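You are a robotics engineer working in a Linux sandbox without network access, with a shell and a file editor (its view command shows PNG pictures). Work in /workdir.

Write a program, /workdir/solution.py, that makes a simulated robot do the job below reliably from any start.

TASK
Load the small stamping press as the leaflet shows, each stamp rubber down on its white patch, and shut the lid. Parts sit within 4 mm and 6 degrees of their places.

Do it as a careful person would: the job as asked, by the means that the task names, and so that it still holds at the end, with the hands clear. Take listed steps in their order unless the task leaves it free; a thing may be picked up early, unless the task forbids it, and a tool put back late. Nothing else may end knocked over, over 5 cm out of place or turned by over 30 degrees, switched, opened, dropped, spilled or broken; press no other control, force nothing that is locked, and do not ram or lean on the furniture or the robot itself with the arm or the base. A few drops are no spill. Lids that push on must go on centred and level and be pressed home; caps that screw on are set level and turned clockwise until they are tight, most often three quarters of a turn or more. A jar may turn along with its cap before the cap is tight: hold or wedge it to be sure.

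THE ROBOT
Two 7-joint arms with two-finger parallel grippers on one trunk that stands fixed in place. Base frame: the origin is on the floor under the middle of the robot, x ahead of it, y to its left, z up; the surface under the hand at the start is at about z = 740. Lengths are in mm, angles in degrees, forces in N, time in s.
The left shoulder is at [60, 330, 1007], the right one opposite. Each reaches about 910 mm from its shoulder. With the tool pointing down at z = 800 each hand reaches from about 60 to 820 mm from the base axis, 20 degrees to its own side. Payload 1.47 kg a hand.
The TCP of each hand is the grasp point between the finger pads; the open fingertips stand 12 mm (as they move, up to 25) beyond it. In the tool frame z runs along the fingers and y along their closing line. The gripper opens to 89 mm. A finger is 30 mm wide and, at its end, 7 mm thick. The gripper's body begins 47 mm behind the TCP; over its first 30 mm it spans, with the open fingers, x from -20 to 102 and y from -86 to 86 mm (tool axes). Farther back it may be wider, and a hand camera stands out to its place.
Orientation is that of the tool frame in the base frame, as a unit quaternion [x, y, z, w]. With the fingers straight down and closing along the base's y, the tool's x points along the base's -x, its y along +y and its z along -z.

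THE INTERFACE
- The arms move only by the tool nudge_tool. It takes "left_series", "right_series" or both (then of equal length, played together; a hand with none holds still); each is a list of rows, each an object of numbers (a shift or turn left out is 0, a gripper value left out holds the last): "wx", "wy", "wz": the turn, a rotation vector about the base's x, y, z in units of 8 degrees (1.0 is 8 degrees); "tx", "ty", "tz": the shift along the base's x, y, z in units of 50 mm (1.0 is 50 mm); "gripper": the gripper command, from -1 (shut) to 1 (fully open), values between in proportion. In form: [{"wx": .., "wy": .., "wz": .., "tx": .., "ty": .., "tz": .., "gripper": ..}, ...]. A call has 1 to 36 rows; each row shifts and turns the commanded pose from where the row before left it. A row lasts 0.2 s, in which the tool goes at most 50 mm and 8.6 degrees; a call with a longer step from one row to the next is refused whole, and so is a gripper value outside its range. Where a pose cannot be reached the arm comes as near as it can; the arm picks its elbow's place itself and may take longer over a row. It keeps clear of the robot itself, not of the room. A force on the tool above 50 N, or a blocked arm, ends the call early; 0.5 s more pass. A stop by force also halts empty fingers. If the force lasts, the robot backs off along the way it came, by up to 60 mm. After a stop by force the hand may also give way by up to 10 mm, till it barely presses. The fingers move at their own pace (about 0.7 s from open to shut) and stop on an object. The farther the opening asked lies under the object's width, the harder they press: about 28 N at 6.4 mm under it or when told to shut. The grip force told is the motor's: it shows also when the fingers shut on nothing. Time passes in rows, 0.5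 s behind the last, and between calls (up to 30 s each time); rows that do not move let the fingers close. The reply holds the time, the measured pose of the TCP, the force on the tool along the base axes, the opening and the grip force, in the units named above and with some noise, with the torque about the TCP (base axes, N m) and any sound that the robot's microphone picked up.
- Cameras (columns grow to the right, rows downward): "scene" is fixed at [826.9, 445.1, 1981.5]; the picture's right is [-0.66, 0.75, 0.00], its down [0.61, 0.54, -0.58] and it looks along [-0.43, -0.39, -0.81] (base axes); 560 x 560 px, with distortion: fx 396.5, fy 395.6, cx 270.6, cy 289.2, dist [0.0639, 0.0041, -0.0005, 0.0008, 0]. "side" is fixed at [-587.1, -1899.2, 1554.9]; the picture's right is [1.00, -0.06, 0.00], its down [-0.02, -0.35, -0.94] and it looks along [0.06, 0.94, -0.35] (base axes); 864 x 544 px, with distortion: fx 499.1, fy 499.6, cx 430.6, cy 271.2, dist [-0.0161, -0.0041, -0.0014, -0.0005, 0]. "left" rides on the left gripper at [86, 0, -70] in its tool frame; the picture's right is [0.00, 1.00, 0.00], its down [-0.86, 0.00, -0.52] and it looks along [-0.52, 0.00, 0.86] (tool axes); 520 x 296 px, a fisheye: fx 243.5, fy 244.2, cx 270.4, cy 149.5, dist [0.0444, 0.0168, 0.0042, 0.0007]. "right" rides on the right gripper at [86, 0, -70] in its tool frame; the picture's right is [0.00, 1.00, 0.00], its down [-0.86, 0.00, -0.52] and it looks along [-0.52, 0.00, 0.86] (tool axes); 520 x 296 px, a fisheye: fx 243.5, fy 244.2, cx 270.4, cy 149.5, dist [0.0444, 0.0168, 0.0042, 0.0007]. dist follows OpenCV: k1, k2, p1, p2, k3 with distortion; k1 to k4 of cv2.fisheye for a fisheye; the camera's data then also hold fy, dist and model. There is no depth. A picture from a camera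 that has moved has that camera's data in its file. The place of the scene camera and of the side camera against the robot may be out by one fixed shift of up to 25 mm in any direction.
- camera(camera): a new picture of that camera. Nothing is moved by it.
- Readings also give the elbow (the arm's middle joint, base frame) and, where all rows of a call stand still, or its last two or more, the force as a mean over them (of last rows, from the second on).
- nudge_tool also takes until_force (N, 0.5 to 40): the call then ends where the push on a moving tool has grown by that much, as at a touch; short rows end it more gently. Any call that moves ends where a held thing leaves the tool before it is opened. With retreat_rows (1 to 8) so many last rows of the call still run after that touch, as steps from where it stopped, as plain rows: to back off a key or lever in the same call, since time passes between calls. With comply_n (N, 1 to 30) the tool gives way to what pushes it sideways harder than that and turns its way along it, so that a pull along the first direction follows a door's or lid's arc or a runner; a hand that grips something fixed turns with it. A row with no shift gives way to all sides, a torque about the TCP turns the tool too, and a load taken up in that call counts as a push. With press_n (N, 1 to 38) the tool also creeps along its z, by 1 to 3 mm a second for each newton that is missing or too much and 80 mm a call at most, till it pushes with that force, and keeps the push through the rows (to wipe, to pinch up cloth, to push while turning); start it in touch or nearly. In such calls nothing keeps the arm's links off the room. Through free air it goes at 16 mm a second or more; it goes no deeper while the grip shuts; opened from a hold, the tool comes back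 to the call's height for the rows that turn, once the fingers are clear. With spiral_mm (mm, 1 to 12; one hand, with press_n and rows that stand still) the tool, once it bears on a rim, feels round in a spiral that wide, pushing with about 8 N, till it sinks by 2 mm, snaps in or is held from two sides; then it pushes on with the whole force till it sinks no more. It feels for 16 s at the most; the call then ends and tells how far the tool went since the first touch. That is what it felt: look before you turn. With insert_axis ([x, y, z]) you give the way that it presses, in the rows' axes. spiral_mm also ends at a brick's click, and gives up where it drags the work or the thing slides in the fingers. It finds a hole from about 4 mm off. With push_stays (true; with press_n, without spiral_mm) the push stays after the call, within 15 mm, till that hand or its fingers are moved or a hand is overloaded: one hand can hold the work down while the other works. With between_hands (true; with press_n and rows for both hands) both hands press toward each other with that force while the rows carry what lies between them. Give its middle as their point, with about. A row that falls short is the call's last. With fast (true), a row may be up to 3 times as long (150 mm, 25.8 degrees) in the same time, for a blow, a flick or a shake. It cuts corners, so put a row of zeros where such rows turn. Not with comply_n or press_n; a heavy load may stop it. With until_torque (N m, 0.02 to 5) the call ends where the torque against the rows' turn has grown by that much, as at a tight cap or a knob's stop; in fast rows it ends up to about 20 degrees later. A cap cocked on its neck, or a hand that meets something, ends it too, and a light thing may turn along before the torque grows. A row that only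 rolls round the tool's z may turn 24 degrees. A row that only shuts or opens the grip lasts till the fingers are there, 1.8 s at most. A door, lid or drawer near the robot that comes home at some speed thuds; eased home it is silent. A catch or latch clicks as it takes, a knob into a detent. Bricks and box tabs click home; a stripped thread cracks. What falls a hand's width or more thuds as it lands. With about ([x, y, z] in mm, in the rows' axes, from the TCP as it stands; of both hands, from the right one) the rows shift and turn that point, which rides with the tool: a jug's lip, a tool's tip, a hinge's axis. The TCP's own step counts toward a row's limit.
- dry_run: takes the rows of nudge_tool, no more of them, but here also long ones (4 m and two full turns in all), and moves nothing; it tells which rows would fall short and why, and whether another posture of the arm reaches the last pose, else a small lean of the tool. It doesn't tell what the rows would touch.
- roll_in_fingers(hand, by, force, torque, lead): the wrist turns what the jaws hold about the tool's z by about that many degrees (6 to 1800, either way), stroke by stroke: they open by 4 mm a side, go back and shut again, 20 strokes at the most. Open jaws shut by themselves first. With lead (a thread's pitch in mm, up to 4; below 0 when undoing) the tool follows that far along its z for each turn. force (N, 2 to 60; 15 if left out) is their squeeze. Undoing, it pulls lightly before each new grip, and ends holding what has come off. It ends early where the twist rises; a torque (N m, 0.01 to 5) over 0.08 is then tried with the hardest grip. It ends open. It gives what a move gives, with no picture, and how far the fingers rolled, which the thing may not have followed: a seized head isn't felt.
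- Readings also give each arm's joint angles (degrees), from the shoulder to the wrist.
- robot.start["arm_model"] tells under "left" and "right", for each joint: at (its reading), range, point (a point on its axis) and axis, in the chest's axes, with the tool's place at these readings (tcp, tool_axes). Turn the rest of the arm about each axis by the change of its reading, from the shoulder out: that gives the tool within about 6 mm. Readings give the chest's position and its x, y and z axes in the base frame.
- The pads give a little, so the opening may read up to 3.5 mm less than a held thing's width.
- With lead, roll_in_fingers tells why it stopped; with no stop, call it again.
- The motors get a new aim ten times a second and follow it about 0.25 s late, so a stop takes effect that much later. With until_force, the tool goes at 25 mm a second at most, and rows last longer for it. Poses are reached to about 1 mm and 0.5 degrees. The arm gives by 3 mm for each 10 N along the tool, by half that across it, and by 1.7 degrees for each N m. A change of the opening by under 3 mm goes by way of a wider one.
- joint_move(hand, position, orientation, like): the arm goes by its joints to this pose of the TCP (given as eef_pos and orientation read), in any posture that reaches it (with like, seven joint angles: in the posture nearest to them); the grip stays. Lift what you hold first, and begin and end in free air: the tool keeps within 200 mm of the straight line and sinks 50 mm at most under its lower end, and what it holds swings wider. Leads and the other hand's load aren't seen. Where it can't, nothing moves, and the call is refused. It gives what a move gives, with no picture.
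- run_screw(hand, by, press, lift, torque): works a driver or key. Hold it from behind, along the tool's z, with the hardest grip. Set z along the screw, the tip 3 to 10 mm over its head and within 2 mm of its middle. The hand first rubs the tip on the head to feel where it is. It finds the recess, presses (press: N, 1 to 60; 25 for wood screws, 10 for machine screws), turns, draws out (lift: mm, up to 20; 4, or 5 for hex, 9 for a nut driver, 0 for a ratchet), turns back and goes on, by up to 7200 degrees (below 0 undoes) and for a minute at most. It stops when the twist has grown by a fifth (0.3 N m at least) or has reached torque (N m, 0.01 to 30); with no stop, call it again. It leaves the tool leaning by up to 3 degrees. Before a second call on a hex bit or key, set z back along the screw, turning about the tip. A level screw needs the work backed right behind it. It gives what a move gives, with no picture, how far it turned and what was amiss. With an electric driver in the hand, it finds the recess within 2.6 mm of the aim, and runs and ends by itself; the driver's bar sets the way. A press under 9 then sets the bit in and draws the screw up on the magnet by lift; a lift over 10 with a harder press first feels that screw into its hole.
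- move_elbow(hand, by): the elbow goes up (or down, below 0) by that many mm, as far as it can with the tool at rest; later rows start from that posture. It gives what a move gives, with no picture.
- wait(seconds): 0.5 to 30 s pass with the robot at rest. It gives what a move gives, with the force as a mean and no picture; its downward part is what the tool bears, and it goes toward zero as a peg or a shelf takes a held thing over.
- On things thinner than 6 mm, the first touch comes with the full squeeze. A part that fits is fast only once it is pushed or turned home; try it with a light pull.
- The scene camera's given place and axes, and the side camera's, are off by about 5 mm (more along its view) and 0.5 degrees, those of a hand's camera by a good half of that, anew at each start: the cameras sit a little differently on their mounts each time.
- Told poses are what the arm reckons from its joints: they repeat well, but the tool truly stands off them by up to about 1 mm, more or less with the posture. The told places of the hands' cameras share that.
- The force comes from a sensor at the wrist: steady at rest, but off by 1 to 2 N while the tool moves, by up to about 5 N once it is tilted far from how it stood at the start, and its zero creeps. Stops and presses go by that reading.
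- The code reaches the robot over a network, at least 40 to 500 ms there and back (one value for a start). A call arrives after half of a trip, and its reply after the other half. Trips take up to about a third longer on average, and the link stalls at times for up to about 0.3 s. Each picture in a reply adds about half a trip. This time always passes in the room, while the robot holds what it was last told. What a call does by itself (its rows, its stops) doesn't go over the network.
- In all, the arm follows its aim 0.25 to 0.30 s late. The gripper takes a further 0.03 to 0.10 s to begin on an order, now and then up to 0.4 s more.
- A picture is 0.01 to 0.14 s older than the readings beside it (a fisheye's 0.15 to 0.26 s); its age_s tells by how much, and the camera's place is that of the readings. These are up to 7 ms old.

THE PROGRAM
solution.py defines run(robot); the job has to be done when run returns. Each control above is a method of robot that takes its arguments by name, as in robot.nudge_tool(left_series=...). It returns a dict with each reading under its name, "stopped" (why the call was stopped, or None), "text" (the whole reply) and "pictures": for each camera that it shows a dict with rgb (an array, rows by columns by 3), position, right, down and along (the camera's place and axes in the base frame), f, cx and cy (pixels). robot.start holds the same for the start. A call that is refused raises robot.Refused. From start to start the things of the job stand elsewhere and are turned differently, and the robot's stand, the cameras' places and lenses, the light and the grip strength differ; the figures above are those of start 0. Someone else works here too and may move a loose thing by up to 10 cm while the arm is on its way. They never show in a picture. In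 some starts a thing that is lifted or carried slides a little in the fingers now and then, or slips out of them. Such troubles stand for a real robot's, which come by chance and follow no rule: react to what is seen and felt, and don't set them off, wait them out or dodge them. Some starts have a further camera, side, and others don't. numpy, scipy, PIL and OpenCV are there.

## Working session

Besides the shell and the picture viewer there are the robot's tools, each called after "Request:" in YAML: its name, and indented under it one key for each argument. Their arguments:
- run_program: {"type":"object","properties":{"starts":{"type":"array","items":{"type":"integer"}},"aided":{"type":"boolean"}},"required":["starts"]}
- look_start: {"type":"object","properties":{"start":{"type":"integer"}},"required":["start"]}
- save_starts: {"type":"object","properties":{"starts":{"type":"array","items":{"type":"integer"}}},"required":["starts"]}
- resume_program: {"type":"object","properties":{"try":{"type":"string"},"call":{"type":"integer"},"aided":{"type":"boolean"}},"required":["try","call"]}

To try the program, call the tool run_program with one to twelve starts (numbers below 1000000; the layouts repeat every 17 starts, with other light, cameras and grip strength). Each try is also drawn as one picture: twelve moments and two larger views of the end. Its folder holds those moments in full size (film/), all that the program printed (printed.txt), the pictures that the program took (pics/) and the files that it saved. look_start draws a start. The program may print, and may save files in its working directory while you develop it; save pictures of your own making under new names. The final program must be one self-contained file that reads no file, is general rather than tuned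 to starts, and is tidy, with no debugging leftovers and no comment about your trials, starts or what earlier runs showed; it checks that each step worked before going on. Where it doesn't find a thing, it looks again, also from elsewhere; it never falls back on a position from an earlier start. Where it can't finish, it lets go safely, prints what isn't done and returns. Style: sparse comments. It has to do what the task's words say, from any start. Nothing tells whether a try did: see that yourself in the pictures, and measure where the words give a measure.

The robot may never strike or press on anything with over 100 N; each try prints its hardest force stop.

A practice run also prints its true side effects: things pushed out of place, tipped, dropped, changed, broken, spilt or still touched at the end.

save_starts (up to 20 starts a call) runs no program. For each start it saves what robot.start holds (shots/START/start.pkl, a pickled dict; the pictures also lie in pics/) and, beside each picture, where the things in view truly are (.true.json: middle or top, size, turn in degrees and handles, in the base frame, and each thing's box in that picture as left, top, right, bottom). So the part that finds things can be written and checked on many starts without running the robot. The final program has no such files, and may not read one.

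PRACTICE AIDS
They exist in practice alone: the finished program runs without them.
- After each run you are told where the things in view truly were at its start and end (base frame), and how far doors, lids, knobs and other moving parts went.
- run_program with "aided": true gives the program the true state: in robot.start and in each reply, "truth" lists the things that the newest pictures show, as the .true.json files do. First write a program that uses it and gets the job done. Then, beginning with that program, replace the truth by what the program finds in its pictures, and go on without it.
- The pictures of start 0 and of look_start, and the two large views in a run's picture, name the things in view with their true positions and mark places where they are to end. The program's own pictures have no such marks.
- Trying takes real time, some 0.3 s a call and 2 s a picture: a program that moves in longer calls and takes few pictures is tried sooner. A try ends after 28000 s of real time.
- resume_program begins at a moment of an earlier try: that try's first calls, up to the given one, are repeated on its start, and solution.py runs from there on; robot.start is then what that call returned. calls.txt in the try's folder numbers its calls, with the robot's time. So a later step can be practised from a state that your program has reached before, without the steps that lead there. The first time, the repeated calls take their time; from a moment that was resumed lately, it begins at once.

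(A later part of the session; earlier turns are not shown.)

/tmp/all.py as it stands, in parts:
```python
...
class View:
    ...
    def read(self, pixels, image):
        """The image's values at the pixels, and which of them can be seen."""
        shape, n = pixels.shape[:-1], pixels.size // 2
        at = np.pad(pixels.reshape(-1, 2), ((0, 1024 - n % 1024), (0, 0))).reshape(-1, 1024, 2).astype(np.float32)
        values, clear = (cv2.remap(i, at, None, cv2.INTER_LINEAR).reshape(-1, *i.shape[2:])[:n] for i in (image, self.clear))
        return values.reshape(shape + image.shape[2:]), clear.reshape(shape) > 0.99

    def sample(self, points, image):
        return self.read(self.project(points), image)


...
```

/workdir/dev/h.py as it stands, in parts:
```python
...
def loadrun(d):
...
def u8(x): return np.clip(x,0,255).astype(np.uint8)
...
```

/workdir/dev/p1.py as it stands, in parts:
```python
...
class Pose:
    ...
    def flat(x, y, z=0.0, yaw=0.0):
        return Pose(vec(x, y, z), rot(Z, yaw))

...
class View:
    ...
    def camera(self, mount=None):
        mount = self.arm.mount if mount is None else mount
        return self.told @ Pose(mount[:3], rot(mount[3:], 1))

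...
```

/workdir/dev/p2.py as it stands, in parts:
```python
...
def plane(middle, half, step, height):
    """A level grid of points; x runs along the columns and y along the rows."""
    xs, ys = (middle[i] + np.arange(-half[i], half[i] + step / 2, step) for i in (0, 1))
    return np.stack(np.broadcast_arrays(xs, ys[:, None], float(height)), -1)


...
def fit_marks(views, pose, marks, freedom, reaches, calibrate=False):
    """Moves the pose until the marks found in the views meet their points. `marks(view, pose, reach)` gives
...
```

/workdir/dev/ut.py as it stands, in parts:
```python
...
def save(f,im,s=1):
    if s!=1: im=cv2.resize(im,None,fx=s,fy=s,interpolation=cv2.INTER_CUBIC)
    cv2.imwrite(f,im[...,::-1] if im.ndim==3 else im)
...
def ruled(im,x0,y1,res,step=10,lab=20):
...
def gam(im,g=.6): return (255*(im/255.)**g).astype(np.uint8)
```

```bash
cd /workdir && cat dev/p2c.py dev/p2d.py
```

```text
# ---------------------------------------------------------------- finding the stamps and magnets

def ellipse(x, y, a, b, turn=0.0):
    t = np.arange(0, 360, 10)
    return np.c_[a * cos(t), b * sin(t)] @ rot(Z, turn)[:2, :2].T + (x, y)


def bar(x0, y0, x1, y1, width):
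    side = unit((y0 - y1, x1 - x0)) * width / 2
    return np.array([(x0, y0) + side, (x1, y1) + side, (x1, y1) - side, (x0, y0) - side])


def mirrored(*points):
    return np.array(list(points) + [(-x, y) for x, y in reversed(points) if x], float)


def paint(shapes, half, fine):
    """Fills polygons given in mm into a mask laid out like plane((0, 0), half, 1 / fine)."""
    mask = np.zeros([int(2 * h * fine) + 1 for h in half[::-1]], np.uint8)
    for shape in shapes:
        cv2.fillPoly(mask, [np.int32((shape + half) * fine * 16)], 1, shift=4)
    return mask


def contour_edges(mask, half, fine, height, spacing):
    edges = []
    for contour in cv2.findContours(mask, cv2.RETR_LIST, cv2.CHAIN_APPROX_NONE)[0]:
        points = np.c_[contour[:, 0] / fine - half, np.full(len(contour), height)]
        ahead, behind = np.roll(points, -fine // 2, 0) - points, points - np.roll(points, fine // 2, 0)
        for i in range(0, len(points), int(spacing * fine)):
            if len(points) > 2 * fine and unit(ahead[i]) @ unit(behind[i]) > 0.85:
                along = unit(ahead[i] + behind[i])
                edges.append((points[i], along, np.cross(Z, along)))
    return np.array(edges)


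class Kind:
    """A small part. Its frame is in its middle, with its top at z = 4 and its picture upright along y."""
    least_match, least_fit, rolls = 0.55, 0.55, (0,)

    def __init__(self, name, shape, grips, symmetry):
        self.name, self.shape, self.grips, self.symmetry = name, np.asarray(shape, float), grips, symmetry
        self.half = (int(np.linalg.norm(self.shape, axis=1).max()) + 5,) * 2

    def spot(self, view, near, radius, step):
        """Matches the part's top in a level cut through `near`. Returns (score, pose) pairs, best first."""
        n, size = int(self.half[0] / step), int(radius / step)
        values, seen = view.sample(plane(near, ((n + size) * step,) * 2, step, near[2] + 4), self.features(view))
        values = values.reshape(*seen.shape, -1)
        if not seen.any():
            return []
        values = np.where(seen[..., None], values - values[seen].mean(0), 0).astype(np.float32)
        squares, yaws, scores = (values ** 2).sum(2), np.arange(0, self.symmetry, 7.5), []
        for yaw in yaws:
            turn = cv2.getRotationMatrix2D((8 * self.half[0],) * 2, -yaw, 1 / (8 * step))
            turn[:, 2] += n - 8 * self.half[0]
            layers = cv2.warpAffine(self.template(step), turn, (2 * n + 1,) * 2)
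            weight = layers[..., -1] / layers[..., -1].sum()
            pattern = layers[..., :-1] - np.tensordot(weight, layers[..., :-1], 2)
            mean = cv2.filter2D(values, -1, weight).reshape(values.shape)
            spread = cv2.filter2D(squares, -1, weight) - (mean ** 2).sum(2)
            power = np.tensordot(weight, pattern ** 2, 2).sum()
            match = cv2.matchTemplate(values, pattern * weight[..., None], cv2.TM_CCORR)
            scores.append(match / np.sqrt(power * (np.maximum(spread[n:-n, n:-n], 0) + 0.04 * power)))
        best, which = np.max(scores, 0), np.argmax(scores, 0)
        peaks = np.argwhere((best > self.least_match) & (best == ndimage.maximum_filter(best, int(11 / step) | 1)))
        found = [(float(best[r, c]), Pose.flat(*(near[:2] + vec(c - size, r - size) * step), near[2], yaws[which[r, c]]))
                 for r, c in peaks if seen[r + n, c + n]]
        return sorted(found, key=lambda f: -f[0])

    def like(self, pose, other):
        """The pose that looks the same as `pose` and is turned least from `other`."""
        turn = wrap(other.yaw - pose.yaw)
        return pose @ Pose.flat(0, 0, 0, turn - wrap(turn, self.symmetry))

    @staticmethod
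    def doubt(views, pose):
        return 0.0


class Stamp(Kind):
    def __init__(self, name, shape, grips, symmetry, colour, ink, white=()):
        super().__init__(f"the {name} stamp", shape, grips, symmetry)
        self.colour = vec(*colour)
        self.body = paint([self.shape], self.half, 8)
        self.ink = paint(ink, self.half, 8) & ~paint(white, self.half, 8)
        self.edges = [contour_edges(mask, self.half[0], 8, 4, 1.5) for mask in (self.body, self.ink)]

    @staticmethod
    def features(view):
        return np.dstack([view.logs.mean(2), 1.5 * view.hue])

    @cache
    def template(self, step):
        rgb = np.where(self.ink[..., None], self.colour, np.where(self.body[..., None], vec(215, 212, 200), vec(150, 120, 90)))
        logs = np.log(cv2.GaussianBlur(rgb, (0, 0), 5 * step) + 12)
        weight = cv2.dilate(self.body, cv2.getStructuringElement(cv2.MORPH_ELLIPSE, (25, 25)))
        return np.dstack([logs.mean(2), 1.5 * (logs[..., ::2] - logs[..., 1:2]), weight]).astype(np.float32)

    def marks(self, view, pose, reach):
        white = view.rgb.min(2)
        return [find_edges(view, pose, self.edges[0], white, reach, 8),
                find_edges(view, pose, self.edges[1], -white, reach, 8)]


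class Magnet(Kind):
    least_match, rolls = 0.5, (0, 90, -90)

    @staticmethod
    def features(view):
        red, _, blue = np.moveaxis(view.rgb * view.arm.gain, 2, 0)
        return (np.maximum(blue - red, 0) / 60).astype(np.float32)

    @cache
    def template(self, step):
        body = paint([self.shape * (1, 0.75)], self.half, 8)
        weight = cv2.dilate(body, cv2.getStructuringElement(cv2.MORPH_ELLIPSE, (81, 81)))
        return np.dstack([cv2.GaussianBlur(body.astype(np.float32), (0, 0), 12), weight]).astype(np.float32)

    def marks(self, view, pose, reach):
        """Only the teal face that points up shows clearly."""
        side = np.sign(pose.R[2, 1])
        edges = (outline((19.7, 5.75, 4), Z * 100, 1.5) if abs(pose.R[2, 1]) < 0.7
                 else outline((19.7, 6, 2.3), Y * side * 100, 1.5, Z * 1.5))
        return [find_edges(view, pose, edges, self.features(view), reach, 0.1)]

    @staticmethod
    def doubt(views, pose):
        """How far the upright faces of a magnet on its side differ from teal top and bare metal underside."""
        total = 0.0
        for view in views:
            sight = unit(view.camera().p - pose.p) @ pose.R[:, 2]
            if abs(pose.R[2, 1]) > 0.7 and abs(sight) > 0.15:
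                hue, _ = view.sample(pose @ plane((0, 0), (16, 2), 2, 4 * np.sign(sight)), view.hue)
                total += np.sign(sight) * (ramp(hue[..., 0], -0.3, 0.0).mean() - 0.5) * 0.2
        return total


def heart_shape():
    t = np.arange(0, 360, 6)
    return 0.69 * np.c_[16 * sin(t) ** 3, 13 * cos(t) - 5 * cos(2 * t) - 2 * cos(3 * t) - cos(4 * t)] + (0, 1.7)


def star_shape(*radii):
    t = 90 + np.arange(0, 360, 72 // len(radii))
    return np.c_[cos(t), sin(t)] * np.tile(radii, 5)[:, None]


def thank_you():
    stems = [(-27.2, -4.7, 3), (-22.5, -4.7, 4.7), (-18.6, -4.7, 1.4), (-15.8, -4.4, -1.6), (-12.2, -4.7, 1.2),
             (-8.4, -4.7, 1.9), (-4.5, -4.7, 1.4), (-0.8, -4.7, 4.7), (16.7, -3.6, 0.8), (20.3, -3.6, 0.8),
             (23.7, -4.2, 1.9), (27.7, -4.7, 1.9)]
    strokes = [(-28.5, 1.4, -25, 1.4, 0.9), (-22, 1, -19, 1.4, 1), (-16, 1.3, -12.5, 1.5, 0.9), (-16, -1.4, -12, -1.1, 0.8),
               (-16, -4.4, -12, -4.2, 0.8), (-8, 1, -5, 1.4, 1), (0, -1.6, 3.5, 1.7, 0.9), (1.2, -1.2, 4, -4.7, 1.7),
               (9.6, 1.9, 12.3, -4.2, 1.7), (14.6, 1.9, 11, -6.8, 0.9), (17, 1.5, 20, 1.5, 0.9),
               (17, -4.3, 20, -4.3, 0.9), (24, -4.3, 27, -3.8, 1)]
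    return [bar(x, low, x, high, 1.8) for x, low, high in stems] + [bar(*s) for s in strokes]


STAR = Stamp("star", star_shape(16), range(18, 180, 36), 72, (110, 55, 140), [star_shape(14.1, 6.3)])
BUTTERFLY = Stamp("butterfly", mirrored((16.9, 13), (17, 2), (11, -13)), (90, 0), 360, (55, 90, 165),
                  [ellipse(s * x, y, r, r) for s in (-1, 1) for x, y, r in ((7.4, 4.6, 6.8), (5.6, -4.9, 5.1))])
DAISY = Stamp("daisy", ellipse(0, 0, 20, 20), range(0, 180, 15), 45, (195, 120, 35),
              [ellipse(11.7 * cos(t), 11.7 * sin(t), 6.3, 4.2, t) for t in range(0, 360, 45)] + [ellipse(0, 0, 9, 9)],
              [np.r_[ellipse(0, 0, 5.6, 5.6)[[*range(36), 0]], ellipse(0, 0, 4.1, 4.1)[[*range(36), 0]]]])
GREETING = Stamp("greeting", mirrored((33, 9), (33, -9)), (90,), 360, (35, 35, 35), thank_you())
LEAF = Stamp("leaf", mirrored((0, 20), (7, 12), (10, 0), (7, -12), (0, -20)), (14, 166), 180, (55, 115, 55),
             [ellipse(0, 0, 7.5, 17.4)], [bar(0, -18, 0, 18, 1), bar(-8, 0, 8, 0, 0.8)])
HEART = Stamp("heart", mirrored((8, 12.5), (13, 6.3), (10.7, -2.8), (0, -12.5)), (90,), 360, (185, 45, 75), [heart_shape()])
MAGNET = Magnet("a magnet", mirrored((20, 6), (20, -6)), (90,), 180)


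def crossing(views, points):
    """Where the lines of sight to the points come nearest each other, and how near."""
    eyes = [view.camera().p for view in views]
    across = [np.eye(3) - np.outer(d, d) for d in (unit(point - eye) for point, eye in zip(points, eyes))]
    middle = np.linalg.solve(sum(across), sum(a @ eye for a, eye in zip(across, eyes)))
    return middle, 2 * np.linalg.norm(across[0] @ (middle - eyes[0]))


def locate(views, kind, guess, radius):
    """The part's full pose from two close views, or None."""
    pairs = []
    for (s, a), (t, b) in itertools.product(*(kind.spot(view, guess.p, radius, 1.25)[:4] for view in views)):
        top, gap = crossing(views, [a.p + 4 * Z, b.p + 4 * Z])
        if gap < 7 and TABLE - 6 < top[2] < TABLE + 40 and abs(wrap(a.yaw - b.yaw, min(kind.symmetry, 180))) < 25:
            pairs.append((s + t - np.linalg.norm(top - guess.p) / 100, Pose(top - 4 * Z, (a if s > t else b).R)))
    for _, pose in sorted(pairs, key=lambda f: -f[0])[:3]:
        starts = [pose @ Pose(np.zeros(3), rot(Z, turn)) for turn in ((0, 180) if kind is GREETING else (0,))]
        starts += [pose @ Pose(vec(0, np.sign(roll) * 1.5, -2), rot(X, roll)) for roll in kind.rolls if roll]
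        fits = [fit_marks(views, start, kind.marks, (5, 5, 6, 1 if kind is MAGNET else 10, 12, 10), (8, 4, 2, 2))
                for start in starts]
        pose, share = max(fits, key=lambda f: f[1] - kind.doubt(views, f[0]))
        if share > kind.least_fit:
            return kind.like(pose, guess), share
    return None


# ---------------------------------------------------------------- finding what is in the way

def fused(views, points, feature):
    """A feature's mean over the views that show each point; NaN where none does."""
    values, seen = np.array([view.sample(points, feature(view)) for view in views]).swapaxes(0, 1)
    return (values * seen).sum(0) / np.where(seen.any(0), seen.sum(0), np.nan)


def find_wall(views):
    """The wall stands at the table's left edge."""
    points = plane((380, 700), (140, 300), 5, TABLE)
    wood = np.nan_to_num(fused(views, points, wooden) - 0.4).mean(1)
    return Box(Pose.flat(500, points[np.cumsum(wood).argmax(), 0, 1] + 495, 1000), (2000, 500, 2000))


def find_leaflet(views):
    """The near sheet of the leaflet's tent leans away from a straight foot."""
    def white(view):
        return grey(view) * ramp(view.logs.mean(2) - np.percentile(view.logs, 70), -0.45, -0.2)

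    def marks(view, pose, reach):
        edges = np.r_[line((0, -210, 0), (0, 210, 0), -X, 10),
                      *(line((0, s * 210, 0), (70, s * 210, 137), s * Y, 10) for s in (-1, 1))]
        return [find_edges(view, pose, edges, white(view), reach, 0.3)]

    points, kernel = plane((780, 0), (180, 500), 5, TABLE), np.zeros((101, 13), np.float32)
    kernel[8:-8, 6:], kernel[8:-8, :6], kernel[:5, 6:9], kernel[-5:, 6:9] = 1, -1, -2, -2
    score = cv2.filter2D(np.nan_to_num(fused(views, points, white) - 0.5).astype(np.float32), -1, kernel / np.abs(kernel).sum())
    if score.max() < 0.15:
        return None
    foot = fit_marks(views, Pose(points.reshape(-1, 3)[score.argmax()], np.eye(3)), marks, (15, 15, 0, 0, 0, 3), (14, 8, 4))[0]
    return Box(foot @ Pose(np.zeros(3), rot(Y, 27)) @ Pose.flat(60, 0, 148), (60, 212, 152))


def find_bin(views):
    """The tray of napkins that share the magnets' colour."""
    points = plane((600, 400), (350, 350), 4, 785)
    mask = cv2.morphologyEx(np.uint8(fused(views, points, teal) > 0.4), cv2.MORPH_OPEN, np.ones((3, 3)))
    patch = max(blobs(cv2.morphologyEx(mask, cv2.MORPH_CLOSE, np.ones((5, 5)))), key=len, default=[])
    if len(patch) < 250:
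        return None
    middle, size, turn = cv2.minAreaRect(points[tuple(patch.T)][:, :2].astype(np.float32))
    return Box(Pose.flat(*middle, 770, turn), (*(np.array(size) / 2 * 1.25 + 4), 28))
```

```bash
cd /workdir && cat dev/p3.py dev/x2.py dev/e6.py dev/h.py
```

```text
# ---------------------------------------------------------------- the job

HINGE, LID_TOP = vec(96, 0, 759), 766.0


def camera_pose(eye, yaw, pitch):
    """The tool pose whose camera stands at the eye and looks down, toward yaw; pitch turns it further down."""
    R = rot(Z, yaw) @ rot(Y, pitch) @ DOWN
    return Pose(np.asarray(eye, float) - R @ CAMERA_AT, R)


def outward(arm, point, lean):
    """A turn that leans a hand over the point back toward its shoulder."""
    return rot(rot(Z, heading(point - arm.chain.shoulder)) @ Y, -lean)


class Job:
    def __init__(self, robot):
        self.state, self.room = dict(robot.start), {}
        self.arms = self.left, self.right = [Arm(robot, side, self.state, self.room) for side in ("left", "right")]
        self.left.other, self.right.other = self.right, self.left
        self.press, self.card = None, None
        self.standing, self.overview = {}, []

    # looking around

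    def survey(self):
        views = [arm.look() for arm in self.arms]
        for view in views:
            view.arm.gain = measure_cast(view)
        self.room.update(wall=find_wall(views), leaflet=find_leaflet(views))
        self.room["holder"] = Box(Pose.flat(500, -400, 820), (400, 300, 80))
        try:
            self.left.park()
        except Trouble:
            self.right.park()
        for x, y, yaw in ((600, -170, -90), (600, -370, -90), (600, -600, 90), (580, 150, 90), (560, 400, -90)):
            arm = self.left if y > 0 else self.right
            if arm.reach(*(camera_pose((x - back, y, 1110 - y / 20), yaw, 12) for back in (0, 40, 80))):
                views.append(arm.look())
        self.overview = views
        self.room.update(leaflet=find_leaflet(views), bin=find_bin(views))
        if self.room["leaflet"] is None:
            raise Trouble("the leaflet is not to be seen")
        self.set_press(find_press(views))
        self.calibrate(self.left)
        self.calibrate(self.right)
        del self.room["holder"]
        self.spot_sheets([view for view in views[2:] if view.arm is self.right], (PAD, GRID, CARD))

    def set_press(self, pose):
        if pose is None:
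            raise Trouble("the press is not to be seen")
        self.press = Pose.flat(*pose.p[:2], 0, pose.yaw)
        self.room["press"] = Box(self.press @ Pose.flat(100, 0, 745), (195, 116, 20))

    def over_press(self, arm, turn, height):
        away = heading(self.press.p - arm.chain.shoulder)
        return [camera_pose(self.press.p + Z * (RIM + height) - rot(Z, away + turn) @ X * 0.3 * height
                            - rot(Z, away) @ X * back, away + turn, 10) for back in (0, 40, 80, 120, 160)]

    def calibrate(self, arm):
        """Finds how the hand's camera sits from pictures of the press taken all round."""
        for _ in range(3):
            views = [arm.look() for turn, height in ((55, 200), (140, 270), (220, 200), (305, 270))
                     if arm.reach(*self.over_press(arm, turn, height))]
            pose, arm.mount = find_press(views), np.zeros(6)
            if pose is not None and len(views) > 2:
                pose, share = fit_marks(views, Pose.flat(*pose.p[:2], 0, pose.yaw), press_marks,
                                        (20, 20, 0, 0, 0, 5), (12, 8, 4, 2, 2), calibrate=True)
                self.set_press(pose)
                if share > 0.8:
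                    return
        raise Trouble(f"the {arm.side} camera gets no steady view of the press")

    def track_press(self, view):
        """Updates the press's pose from one picture; tells whether it could."""
        for fresh in (False, True):
            pose = find_press([view]) if fresh else self.press
            if pose is not None:
                pose, share = fit_marks([view], Pose.flat(*pose.p[:2], 0, pose.yaw), press_marks,
                                        (10, 10, 0, 0, 0, 4), (10, 6, 3, 2) if fresh else (6, 3, 2))
                if share > 0.7:
                    self.set_press(pose)
                    return True
        return False

    def see_press(self, arm):
        for turn, height in ((180, 220), (100, 220), (260, 300), (140, 360)):
            if arm.reach(*self.over_press(arm, turn, height)):
                view = arm.look()
                if self.track_press(view):
                    return view
        raise Trouble("the press is not to be seen")

    # the sheets

    def spot_sheets(self, views, sheets):
        for sheet in sheets:
            pose = find_sheet(views, sheet, views[1].camera().p)
            if pose is not None:
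                self.standing[sheet] = pose
                self.room[sheet] = Box(pose, np.add(sheet.half, 2))

    def see_sheet(self, sheet):
        """Looks at the sheet's upper edge from the front, from above and from behind."""
        arm = self.right
        for attempt in range(4):
            guess = self.standing.get(sheet) or next(iter(self.standing.values()), None)
            if guess is None:
                guess = Pose(vec(600, -250 - 90 * attempt, 820), np.c_[Z, X, Y])
            front = guess.R[:, 2] * np.sign(guess.R[1, 2])
            top, height = guess @ (X * sheet.half[0]), 190 + 25 * attempt
            views = [arm.look() for ahead, pitch in ((0.55, 2), (0.0, 20), (-0.45, 38))
                     if arm.reach(*(camera_pose(top + (front * ahead + Z) * height - X * back, heading(-front), pitch)
                                    for back in (0, 40, 80)))]
            self.standing.pop(sheet, None)
            if len(views) == 3:
                self.spot_sheets(views, [sheet])
            if sheet in self.standing:
                if np.linalg.norm(self.standing[sheet].p - guess.p) < 25:
                    return self.standing[sheet]
                self.spot_sheets(views, list(self.standing))
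        raise Trouble(f"{sheet.name} is not to be seen in its holder")

    def leaning(self, sheet, turn, angle, offset, roll=0.0):
        """The sheet with its lowest corner that far from a corner of the well, raised by the angle about its foot."""
        corner = Pose(np.r_[-WELL, sheet.rest] + offset, rot(X, roll) @ rot(Y, -angle))
        return self.press @ Pose.flat(0, 0, 0, turn) @ corner @ Pose(vec(*sheet.half), np.eye(3))

    def ladder(self, sheet, turn, lean, grip, offset):
        """Tool poses that let the sheet's upper edge down on the lower one of the opened fingers."""
        first = self.leaning(sheet, turn, lean, offset)
        up, across = first.R[:, 0], first.R[:, 2]
        above = (sheet.rest + 2 if sheet is CARD else RIM + 2 if turn else LID_TOP + 1) + 7 * cos(lean) + 8 * sin(lean)
        last = np.degrees(np.arcsin((above - sheet.rest) / (2 * sheet.half[0])))
        poses = []
        for share in np.linspace(0, 1, 6):
            edge = self.leaning(sheet, turn, lean - 10 + share * (last - lean + 10), offset) @ (sheet.half * vec(1, 0, -1))
            poses.append(Pose(edge + up * (tip_reach(50) - 24 + 16 * share) + across * 25, (first @ grip).R))
        away = poses[-1] + unit(up * (1, 1, 0)) * 16
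        return poses + [away, away + Z * 40]

    def plan_sheet(self, sheet, pose):
        arm, options = self.right, []
        rise = max([box.corners()[:, 2].max() for key, box in self.room.items() if key in self.standing] + [790]) + 14 - SLOT
        for sense in (1, -1):
            grip = Pose(X * (sheet.half[0] + tip_reach(0) - 26), np.c_[sense * Y, -sense * Z, -X])
            take = [pose @ grip + Z * 45, pose @ grip, pose @ grip + Z * rise]
            taking = arm.plan(take, 24)
            for turn, lean in itertools.product((0,) if sheet is CARD else (0, 180), (50, 60, 70, 78)):
                lay = [self.leaning(sheet, turn, lean, vec(12, 5, 60), 4) @ grip, self.leaning(sheet, turn, lean, 0) @ grip]
                laying = taking and arm.plan(lay + self.ladder(sheet, turn, lean, grip, 0), 50)
                if laying:
                    options.append((taking[0] + laying[0] + turn / 60 + (lean - 50) / 10, grip, take, taking[1], turn, lean, laying[1]))
        if not options:
            raise Trouble(f"{sheet.name} cannot be brought to the press")
        return min(options, key=lambda option: option[0])[1:]

    def lay_sheet(self, sheet):
        arm = self.right
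        pose = self.see_sheet(sheet)
        del self.standing[sheet], self.room[sheet]
        grip, take, take_q, turn, lean, lay_q = self.plan_sheet(sheet, pose)
        arm.grip(24)
        arm.travel(take[0], take_q)
        arm.trim(take[0])
        if arm.follow(take[1], speed=25, guard=3):
            raise Trouble(f"the fingers met something at {sheet.name}")
        arm.trim(take[1])
        arm.grip(0)
        if arm.follow(take[1] + Z * 30, speed=25, guard=10) or arm.follow(take[2], speed=100):
            raise Trouble(f"{sheet.name} did not come out of its holder")
        load = [np.r_[grip.inv @ (vec(x, y, 0) * sheet.half), 10] for x in (-1, 0, 1) for y in (-1, -0.5, 0, 0.5, 1)]
        arm.travel(self.leaning(sheet, turn, lean, vec(12, 5, 60), 4) @ grip, lay_q, load)
        TRACE("hover", self, arm, self.track_press(arm.look()))

        def tool(offset, roll=0.0):
            return self.leaning(sheet, turn, lean, offset, roll) @ grip

        well = self.press.R @ rot(Z, turn)
        offset = vec(12, 5, RIM - 7 - sheet.rest)
        arm.follow(tool(offset + Z * 20, 4), speed=60)
        arm.trim(tool(offset + Z * 20, 4))
        TRACE("enter", self, arm, arm.follow(tool(offset, 4), speed=8, guard=2))
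        side = arm.touch(well @ -Y * 8, speed=3, force=1.5)
        TRACE("side", self, arm, side)
        offset[1] -= 8 if side is None else side - 0.7
        TRACE("unroll", self, arm, arm.follow(tool(offset), speed=8, guard=4))
        depth = arm.touch(-Z * (offset[2] + 6), speed=4)
        TRACE("floor", self, arm, depth and depth - offset[2])
        offset[2] -= depth - 1.5
        arm.follow(tool(offset), speed=10)
        run = arm.touch(well @ -X * 14, speed=3, force=1.5)
        TRACE("foot", self, arm, run)
        offset[0] -= 14 if run is None else run - 0.5
        offset[2] -= 1
        arm.follow(tool(offset), speed=10)
        arm.grip(50)
        TRACE("open", self, arm, offset)
        for step in self.ladder(sheet, turn, lean, grip, offset * (0, 1, 0)):
            TRACE("ladder", self, arm, arm.follow(step, speed=25, guard=4))


import pickle
LOG=[]; WATCH=['']
_look=Arm.look
def look(self):
    v=_look(self)
    LOG.append(dict(tag=WATCH[0],side=self.side,pic=self.state['pictures'][self.side],tool=(v.tool.p,v.tool.R),opening=v.opening,truth=self.state.get('truth'),extra=(self.mount.copy(),self.gain.copy())))
    return v
Arm.look=look
np.set_printoptions(suppress=True,precision=1,linewidth=200)
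def true(job,name): return [t for t in job.state.get('truth') or [] if name in t['name']]
def TRACE(tag,job,arm,*a):
    out=''
    pr=true(job,'stamping press')
    if pr:
        P=Pose.flat(*pr[0]['centre'][:2],0,pr[0]['yaw'])@Pose.flat(-3.5,0)
        out=f"press {pr[0]['centre'][:2]} {pr[0]['yaw']}"
        for t in true(job,WATCH[0]): out+=f" | {P.inv@vec(*t['centre'])} yaw {wrap(t['yaw']-P.yaw)} tilt {t['tilt']} z {t['foot_top_z']}"
    print(f"{job.state['t']:.0f} {tag}",*[round(x,1) if isinstance(x,float) else x[:60] if isinstance(x,str) else x for x in a],'F',arm._read('ft_force'),'o',arm.opening,out)
def dump(job,robot): pickle.dump(dict(log=LOG,truth=robot.start.get('truth') or []),open('log.pkl','wb'))
def run(robot):
    job=Job(robot)
    try:
        job.survey(); print('press',job.press.p,job.press.yaw,job.left.mount,job.right.mount,list(job.standing.values())[0].p,len(job.standing),job.state['t'])
        for sheet,n in ((PAD,'foam'),(GRID,'grid'),(CARD,'card')):
            WATCH[0]=n
            job.lay_sheet(sheet)
            job.see_press(job.right); TRACE('laid',job,job.right)
    finally: dump(job,robot)
import sys,pickle,glob,time,types
sys.path.insert(0,'/workdir/dev')
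from ut import save,grid,gam
import os
PARTS=[f for f in ('p1','p2a','p2','p2c','p2d','p3') if os.path.exists(f'/workdir/dev/{f}.py')]
exec(compile(''.join(open(f'/workdir/dev/{f}.py').read() for f in PARTS),'/tmp/all.py','exec'))
open('/tmp/all.py','w').write(''.join(open(f'/workdir/dev/{f}.py').read() for f in PARTS))
np.set_printoptions(suppress=True,precision=2,linewidth=200)
def loadrun(d):
    D=pickle.load(open(d+'/log.pkl','rb'))
    arms={s:types.SimpleNamespace(side=s,mount=np.zeros(6),gain=np.ones(3)) for s in ('left','right')}
    views=[]
    for e in D['log']:
        v=View(e['pic'],arms[e['side']],Pose(*e['tool']),e['opening']); v.tag=e['tag']; v.extra=e.get('extra'); v.truth=e['truth']; views.append(v)
    T={}
    for t in list(D['truth'])+[t for e in D['log'] for t in (e['truth'] or [])]: T.setdefault((t['name'],tuple(t['centre'])),t)
    return arms,views,list(T.values())
def named(T,n): return [t for t in T if n in t['name']]
def true_press(T):
    pr=named(T,'stamping press')[0]; return Pose.flat(*pr['centre'][:2],0,pr['yaw'])@Pose.flat(-3.5,0)
RUNS=[d for d in sorted(glob.glob('/workdir/runs/01[012]_start*')) if os.path.exists(d+'/log.pkl') and os.path.getsize(d+'/log.pkl')>1e6]
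def u8(x): return np.clip(x,0,255).astype(np.uint8)
def starts(d,arms):
    out=[]
    for s in ('left','right'):
        import json
        p=json.load(open(f'{d}/pics/000_{s}.json')); p['rgb']=cv2.imread(f'{d}/pics/000_{s}.png')[...,::-1]
        R=np.array([p['right'],p['down'],p['along']]).T@np.array([[0,1,0],[-0.8556,0,-0.5176],[-0.5176,0,0.8556]])
        v=View(p,arms[s],Pose(np.array(p['position'])-R@CAMERA_AT,R),88.8); v.tag='start'; out.append(v); arms[s].gain=measure_cast(v)
    return out
def calibrated(d):
    arms,views,T=loadrun(d); S=starts(d,arms)
    c=find_press(S+[v for v in views if v.tag=='survey'][:2]); P={}
    for s in ('right','left'):
        P[s],q=fit_marks([v for v in views if v.tag in('press','survey') and v.arm.side==s],c,press_marks,(20,20,0,0,0,5),(12,8,4,2,2),True)
    return arms,views,T,S,P
KINDS=dict(star=STAR,butterfly=BUTTERFLY,daisy=DAISY,greeting=GREETING,leaf=LEAF,heart=HEART)
def tilt(p): return np.degrees(np.arccos(np.clip(p.R[2,2],-1,1)))
def overlay(v,items,c,half=60,s=3):
    u=v.project(c); x,y=int(u[0])-half,int(u[1])-half
    M=np.array([[s,0,-x*s],[0,s,-y*s]],float); im=cv2.warpAffine(gam(u8(v.rgb),.8),M,(2*half*s,2*half*s),flags=cv2.INTER_CUBIC)
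    for pts in items:
        for q in v.project(pts): cv2.circle(im,(int(round((q[0]-x)*s)),int(round((q[1]-y)*s))),1,(255,0,0),-1)
    return im
```

View /workdir/start0/pics/000_scene.png

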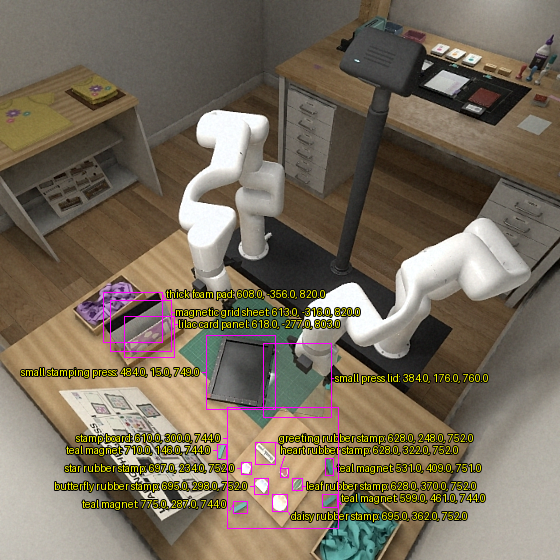

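```bash
cd /workdir && ls runs runs/012_start17 runs/012_start17/pics | head -80; cat runs/012_start17/printed.txt | cut -c1-260; cat dev/ut.py dev/sheet.py; cat dev/e5.py | head -80
```

```text
runs:
002_start0
003_start0
004_start0
005_start0
006_start0
007_start0
008_start0
009_start0
010_start11
010_start2
011_start18
011_start22
011_start24
011_start27
011_start30
011_start32
012_start17

runs/012_start17:
calls.txt
film
film.png
log.pkl
pics
printed.txt
solution.py

runs/012_start17/pics:
000_left.json
000_left.png
000_right.json
000_right.png
000_scene.json
000_scene.png
000_side.json
000_side.png
001_left.json
001_left.png
002_right.json
002_right.png
007_right.json
007_right.png
010_right.json
010_right.png
014_right.json
014_right.png
019_left.json
019_left.png
023_left.json
023_left.png
027_left.json
027_left.png
030_left.json
030_left.png
034_left.json
034_left.png
038_left.json
038_left.png
043_right.json
043_right.png
047_right.json
047_right.png
051_right.json
051_right.png
054_right.json
054_right.png
058_right.json
058_right.png
061_right.json
061_right.png
065_right.json
065_right.png
082_right.json
082_right.png
107_right.json
107_right.png
110_right.json
110_right.png
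113_right.json
press [486.1  11.6   0. ] 121.45558067182013 [-1.7 -0.8  0.   0.   0.4  0.1] [ 3.5 -1.6 -3.7 -0.   0.4 -0. ] [ 607.7 -356.6  821.5] 3 69.6
105 hover True F [ 0.3  0.1 -0.2] o 4.1 press [484.0, 15.0] 122.0 | [-15.7   1.4 868. ] yaw -5.0 tilt 50 z [803.0, 934.0]
110 enter None F [ 0.   0.  -0.3] o 4.1 press [484.0, 15.0] 122.0 | [-14.8   0.8 816. ] yaw -5.0 tilt 50 z [751.0, 881.0]
113 side 5.8 F [-0.3 -0.3 -0.4] o 4.1 press [484.0, 15.0] 122.0 | [-14.9  -5.  816. ] yaw -6.0 tilt 50 z [751.0, 881.0]
115 unroll None F [ 0.3  0.3 -0.1] o 4.1 press [484.0, 15.0] 122.0 | [-14.5  -0.5 810. ] yaw 0.0 tilt 50 z [751.0, 869.0]
118 floor 0.1 F [0.  0.2 0.5] o 4.1 press [484.0, 15.0] 122.0 | [-14.5  -0.5 802. ] yaw 0.0 tilt 50 z [744.0, 861.0]
124 foot 12.4 F [ 0.   0.5 -0.4] o 4.1 press [484.0, 15.0] 122.0 | [-26.7  -1.2 803. ] yaw 0.0 tilt 51 z [744.0, 862.0]
127 open [ 0.1 -0.1  0.4] F [-0.1  0.2 -0.3] o 50.0 press [484.0, 15.0] 122.0 | [-16.7  -0.3 795. ] yaw -1.0 tilt 42 z [744.0, 846.0]
128 ladder None F [-0.2  0.3 -0.1] o 50.0 press [484.0, 15.0] 122.0 | [-15.4  -0.  793. ] yaw 0.0 tilt 40 z [744.0, 843.0]
129 ladder None F [-0.1  0.4 -0.4] o 50.0 press [484.0, 15.0] 122.0 | [-10.9  -0.4 788. ] yaw 0.0 tilt 35 z [744.0, 832.0]
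130 ladder None F [0.  0.4 0.2] o 50.0 press [484.0, 15.0] 122.0 | [ -7.3  -0.3 782. ] yaw 0.0 tilt 30 z [744.0, 821.0]
131 ladder None F [ 0.8  0.2 -0.3] o 50.0 press [484.0, 15.0] 122.0 | [ -5.1  -0.5 776. ] yaw -1.0 tilt 24 z [744.0, 807.0]
132 ladder None F [0.  0.1 0.2] o 50.5 press [484.0, 15.0] 122.0 | [ -2.9  -0.7 769. ] yaw -1.0 tilt 18 z [744.0, 794.0]
134 ladder None F [ 0.1  0.1 -0.1] o 50.0 press [484.0, 15.0] 122.0 | [ -1.5  -0.4 762. ] yaw 0.0 tilt 13 z [744.0, 781.0]
135 ladder None F [0. 0. 0.] o 50.0 press [484.0, 15.0] 122.0 | [ -0.1  -0.1 746. ] yaw 0.0 tilt 0 z [744.0, 748.0]
138 ladder None F [-0.2  0.2  0.1] o 50.0 press [484.0, 15.0] 122.0 | [ -0.1  -0.1 746. ] yaw 0.0 tilt 0 z [744.0, 748.0]
142 laid F [-0.1  0.1  0.2] o 50.0 press [484.0, 15.0] 122.0 | [ -0.1  -0.1 746. ] yaw 0.0 tilt 0 z [744.0, 748.0]
173 hover True F [ 0.1  0.2 -1.4] o 1.6 press [484.0, 15.0] 122.0 | [-15.4  -0.  872. ] yaw -5.0 tilt 50 z [808.0, 936.0]
178 enter None F [ 0.   0.1 -1.7] o 1.6 press [484.0, 15.0] 122.0 | [-14.5  -0.5 816. ] yaw -5.0 tilt 50 z [752.0, 880.0]
181 side 5.1 F [-0.2 -0.3 -1.7] o 1.6 press [484.0, 15.0] 122.0 | [-14.1  -5.5 816. ] yaw -5.0 tilt 50 z [752.0, 880.0]
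183 unroll None F [ 0.5  0.1 -1.5] o 1.6 press [484.0, 15.0] 122.0 | [-13.1  -0.2 809. ] yaw 0.0 tilt 51 z [751.0, 867.0]
185 floor 0.4 F [-0.2  0.4 -0.1] o 1.6 press [484.0, 15.0] 122.0 | [-13.1  -0.2 805. ] yaw 0.0 tilt 50 z [748.0, 863.0]
191 foot None F [-0.8  1.4 -1.4] o 1.6 press [484.0, 15.0] 122.0 | [-27.    0.2 806. ] yaw 0.0 tilt 51 z [748.0, 865.0]
193 open [-2.   0.6  0.1] F [-0.3  0.5 -0.7] o 50.0 press [484.0, 15.0] 122.0 | [-19.   -0.1 797. ] yaw 0.0 tilt 41 z [748.0, 847.0]
194 ladder None F [-0.4  0.2 -0.2] o 50.0 press [484.0, 15.0] 122.0 | [-17.6   0.2 796. ] yaw 0.0 tilt 40 z [748.0, 844.0]
195 ladder None F [-0.1  0.7 -0.6] o 50.0 press [484.0, 15.0] 122.0 | [-13.1  -0.2 790. ] yaw 0.0 tilt 34 z [748.0, 832.0]
197 ladder None F [-0.1  0.4 -0.6] o 50.0 press [484.0, 15.0] 122.0 | [ -9.5  -0.1 783. ] yaw 0.0 tilt 28 z [748.0, 819.0]
198 ladder None F [ 0.   0.6 -0.6] o 50.0 press [484.0, 15.0] 122.0 | [ -5.9  -0.  777. ] yaw 0.0 tilt 23 z [748.0, 806.0]
199 ladder None F [ 0.   0.4 -0.7] o 50.0 press [484.0, 15.0] 122.0 | [ -3.7  -0.2 770. ] yaw 0.0 tilt 17 z [748.0, 792.0]
200 ladder None F [ 0.3  0.3 -0.7] o 50.0 press [484.0, 15.0] 122.0 | [ -2.3   0.1 763. ] yaw 0.0 tilt 11 z [748.0, 778.0]
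202 ladder None F [ 0.3  0.1 -0.2] o 50.0 press [484.0, 15.0] 122.0 | [ -0.1  -0.1 749. ] yaw 0.0 tilt 0 z [748.0, 749.0]
204 ladder None F [ 0.1  0.2 -0.1] o 50.0 press [484.0, 15.0] 122.0 | [ -0.1  -0.1 749. ] yaw 0.0 tilt 0 z [748.0, 749.0]
209 laid F [ 0.1  0.1 -0.1] o 50.0 press [484.0, 15.0] 122.0 | [ -0.1  -0.1 749. ] yaw 0.0 tilt 0 z [748.0, 749.0]
240 hover True F [ 0.2  0.3 -0.1] o 1.1 press [484.0, 15.0] 122.0 | [-24.9 -15.3 861. ] yaw -3.0 tilt 50 z [813.0, 909.0]
245 enter None F [ 0.1  0.2 -0.2] o 1.1 press [484.0, 15.0] 122.0 | [-24.1 -15.8 802. ] yaw -3.0 tilt 50 z [754.0, 851.0]
248 side 4.2 F [-0.3 -0.2 -0.6] o 1.1 press [484.0, 15.0] 122.0 | [-24.  -19.4 802. ] yaw -3.0 tilt 50 z [754.0, 850.0]
250 unroll None F [ 0.1  0.3 -0.2] o 1.1 press [484.0, 15.0] 122.0 | [-23.5 -14.9 797. ] yaw 2.0 tilt 50 z [751.0, 843.0]
252 floor 0.8 F [0.2 0.3 0.7] o 1.1 press [484.0, 15.0] 122.0 | [-23.5 -14.9 795. ] yaw 2.0 tilt 50 z [749.0, 840.0]
258 foot None F [-0.3  1.1  0. ] o 1.1 press [484.0, 15.0] 122.0 | [-37.9 -15.4 796. ] yaw 2.0 tilt 50 z [750.0, 842.0]
260 open [-2.   1.5 -0.3] F [ 0.5  0.3 -0.3] o 50.0 press [484.0, 15.0] 122.0 | [-29.9 -15.7 785. ] yaw 0.0 tilt 38 z [749.0, 821.0]
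261 ladder None F [ 0.2  0.3 -0.2] o 50.0 press [484.0, 15.0] 122.0 | [-31.3 -16.  787. ] yaw 0.0 tilt 40 z [749.0, 824.0]
262 ladder None F [ 0.5  0.3 -0.1] o 50.0 press [484.0, 15.0] 122.0 | [-26.8 -16.4 781. ] yaw 0.0 tilt 33 z [749.0, 813.0]
264 ladder None F [ 0.4  0.3 -0.3] o 50.0 press [484.0, 15.0] 122.0 | [-24.1 -15.8 775. ] yaw 0.0 tilt 26 z [749.0, 801.0]
265 ladder None F [ 0.2  0.5 -0.3] o 50.0 press [484.0, 15.0] 122.0 | [-21.8 -16.  769. ] yaw 0.0 tilt 20 z [749.0, 788.0]
266 ladder None F [ 0.3  0.2 -0.2] o 50.0 press [484.0, 15.0] 122.0 | [-19.6 -16.2 762. ] yaw 0.0 tilt 13 z [749.0, 775.0]
268 ladder None F [-0.3  0.5 -0.2] o 50.0 press [484.0, 15.0] 122.0 | [-18.2 -15.9 755. ] yaw 0.0 tilt 5 z [749.0, 761.0]
269 ladder None F [ 0.1  0.5 -0.2] o 50.0 press [484.0, 15.0] 122.0 | [-17.7 -15.1 750. ] yaw 0.0 tilt 0 z [749.0, 750.0]
272 ladder None F [ 0.2  0.3 -0.1] o 50.0 press [484.0, 15.0] 122.0 | [-17.7 -15.1 750. ] yaw 0.0 tilt 0 z [749.0, 750.0]
276 laid F [0.2 0.1 0. ] o 50.0 press [484.0, 15.0] 122.0 | [-17.7 -15.1 750. ] yaw 0.0 tilt 0 z [749.0, 750.0]
import sys,json,glob,os,cv2,numpy as np
sys.path.insert(0,'/workdir/dev')
from base import Cam
def load(f):
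    d=json.load(open(f[:-4]+'.json')); d['rgb']=cv2.imread(f)[...,::-1].copy(); return Cam(d)
def save(f,im,s=1):
    if s!=1: im=cv2.resize(im,None,fx=s,fy=s,interpolation=cv2.INTER_CUBIC)
    cv2.imwrite(f,im[...,::-1] if im.ndim==3 else im)
def grid(ims,n):
    ims=list(ims)
    H=max(i.shape[0] for i in ims); W=max(i.shape[1] for i in ims)
    ims=[cv2.copyMakeBorder(i if i.ndim==3 else np.dstack([i]*3),0,H-i.shape[0],0,W-i.shape[1],cv2.BORDER_CONSTANT) for i in ims]
    while len(ims)%n: ims.append(ims[0]*0)
    return np.vstack([np.hstack(ims[i:i+n]) for i in range(0,len(ims),n)])
def ruled(im,x0,y1,res,step=10,lab=20):
    im=im.copy(); H,W=im.shape[:2]; ov=im.copy()
    for x in np.arange(np.ceil(x0/step)*step,x0+W*res,step):
        u=int(round((x-x0)/res-.5)); cv2.line(ov,(u,0),(u,H),(255,255,0),1)
    for y in np.arange(np.floor(y1/step)*step,y1-H*res,-step):
        v=int(round((y1-y)/res-.5)); cv2.line(ov,(0,v),(W,v),(255,255,0),1)
    im=cv2.addWeighted(im,.8,ov,.2,0)
    for x in np.arange(np.ceil(x0/lab)*lab,x0+W*res,lab):
        cv2.putText(im,'%d'%x,(int((x-x0)/res)-8,12),0,.4,(255,255,0),1)
    for y in np.arange(np.floor(y1/lab)*lab,y1-H*res,-lab):
        cv2.putText(im,'%d'%y,(0,int((y1-y)/res)+4),0,.4,(255,255,0),1)
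    return im
def gam(im,g=.6): return (255*(im/255.)**g).astype(np.uint8)
import sys; sys.path.insert(0,'/workdir/dev')
from ut import *
d=sys.argv[1]; pat=sys.argv[2]; a=int(sys.argv[3]) if len(sys.argv)>3 else 0; e=int(sys.argv[4]) if len(sys.argv)>4 else 999
fs=[f for f in sorted(glob.glob(d+'/pics/*.png')) if any(p in f for p in pat.split(','))][a:e]
ims=[]
for f in fs:
    im=gam(cv2.imread(f)[...,::-1],.75)
    if 'flip' in sys.argv: im=im[::-1,::-1]
    im=np.ascontiguousarray(im); cv2.putText(im,os.path.basename(f)[:-4],(4,14),0,.5,(255,255,0),1); ims.append(im)
save('/workdir/v/a.png',grid(ims,3)); print(len(fs))
def close_poses(a,target):
    az=heading(target-a.chain.shoulder); best=None
    for lean in (0,20,35):
        for turn in (180,120,-120,70,-70):
            R=rot(rot(Z,az)@Y,-lean)@rot(Z,az+turn)@DOWN
            poses=[Pose(target,R)@Pose(vec(0,s,-75),np.eye(3)) for s in (-45,45)]
            plan=a.plan(poses,a.opening)
            if plan and (best is None or plan[0]+lean/20<best[0]): best=(plan[0]+lean/20,plan[1],poses)
        if best and best[0]<lean/20+1: break
    return best
def run(robot):
    state,room,L,R=setup(robot)
    T={}
    def learn():
        for t in state.get('truth') or []: T[(t['name'],tuple(t['centre']))]=t
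    learn()
    def go(a,pose,tag):
        plan=a.plan([pose],a.opening)
        if plan is None: print(tag,'unreachable'); return False
        a.travel(pose,plan[1])
        if tag!='park': snap(a,tag); learn()
        return True
    def named(n): return [t for k,t in T.items() if n in k[0]]
    room['rack']=Box(Pose.flat(620,-360,820),(200,180,80))
    try:
        go(L,PARK['left'],'park')
        for a,spots in ((R,[((540,-160,1120),90),((560,-180,1120),-90)]),(L,[((580,150,1100),90),((560,400,1100),-90)])):
            for eye,yaw in spots: go(a,eye_pose(eye,yaw,10),'survey')
            pr=named('stamping press')[0]; P=Pose.flat(*pr['centre'][:2],0,pr['yaw'])@Pose.flat(-3.5,0)
            if a is R:
                g=named('grid')[0]; G=Pose.flat(*g['centre'][:2],0,g['yaw'])
                for dx,hd in ((-130,0),(0,0),(90,180)):
                    for back in (0,40,80):
                        if go(a,eye_pose(G@vec(dx,-back,1075),G.yaw+hd,10),'rack'): break
            az=heading(P.p-a.chain.shoulder)
            for k,(dyaw,h) in enumerate(((55,200),(140,270),(220,200),(305,270))):
                for back in (0,40,80,120,160):
                    d=rot(Z,az+dyaw)@X
                    eye=P.p+Z*(758+h)-d*h*0.3-rot(Z,az)@X*back
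                    pose=eye_pose(eye,az+dyaw,10)
                    if a.plan([pose],89) is not None: go(a,pose,'press'); break
                else: print('no view',k)
            if a is L:
                for t in named('magnet')+named('greeting')+named('heart')+named('butterfly'):
                    if 'grid' in t['name']: continue
                    b=close_poses(a,vec(*t['centre']))
                    if b is None: print('no close view',t['name'],t['centre']); continue
                    a.travel(b[2][0],b[1]); snap(a,'close',t); a.follow(b[2][1]); snap(a,'close',t)
            go(a,PARK[a.side],'park')
    finally:
        dump('log.pkl',dict(log=LOG,truth=list(T.values())))
```

```bash
cd /workdir && ls v | head -50 && cat > /tmp/a.py <<'E'
exec(open('/workdir/dev/h.py').read())
from ut import ruled
arms,views,T=loadrun('runs/012_start17')
v=views[-1]; v.arm.mount,v.arm.gain=v.extra
P,sh=fit_marks([v],Pose.flat(486.1,11.6,0,121.46),press_marks,(10,10,0,0,0,4),(6,3,2)); print(P.p,P.yaw,sh, v.camera().p)
pts=P@plane((0,0),(100,120),0.25,750.5)
im,seen=v.sample(pts,v.rgb)
im=gam(u8(im),.8)[::-1]
save('v/a.png',ruled(im,-100.125,120.125,0.25))
print([t for t in T if 'card' in t['name']][-1])
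E
python3 /tmp/a.py
```

```text
a.png
above.png
avg.pkl
b.png
left.png
right.png
scene0.png
scene1.png
scene2.png
[486.43  11.3    0.  ] 121.66162746887585 0.970873786407767 [541.06  53.84 979.6 ]
{'name': 'lilac card panel', 'centre': [508.0, 5.0, 750.0], 'size': [114.0, 162.0, 1.0], 'yaw': 122.0, 'tilt': 0, 'foot_top_z': [749.0, 750.0]}
```

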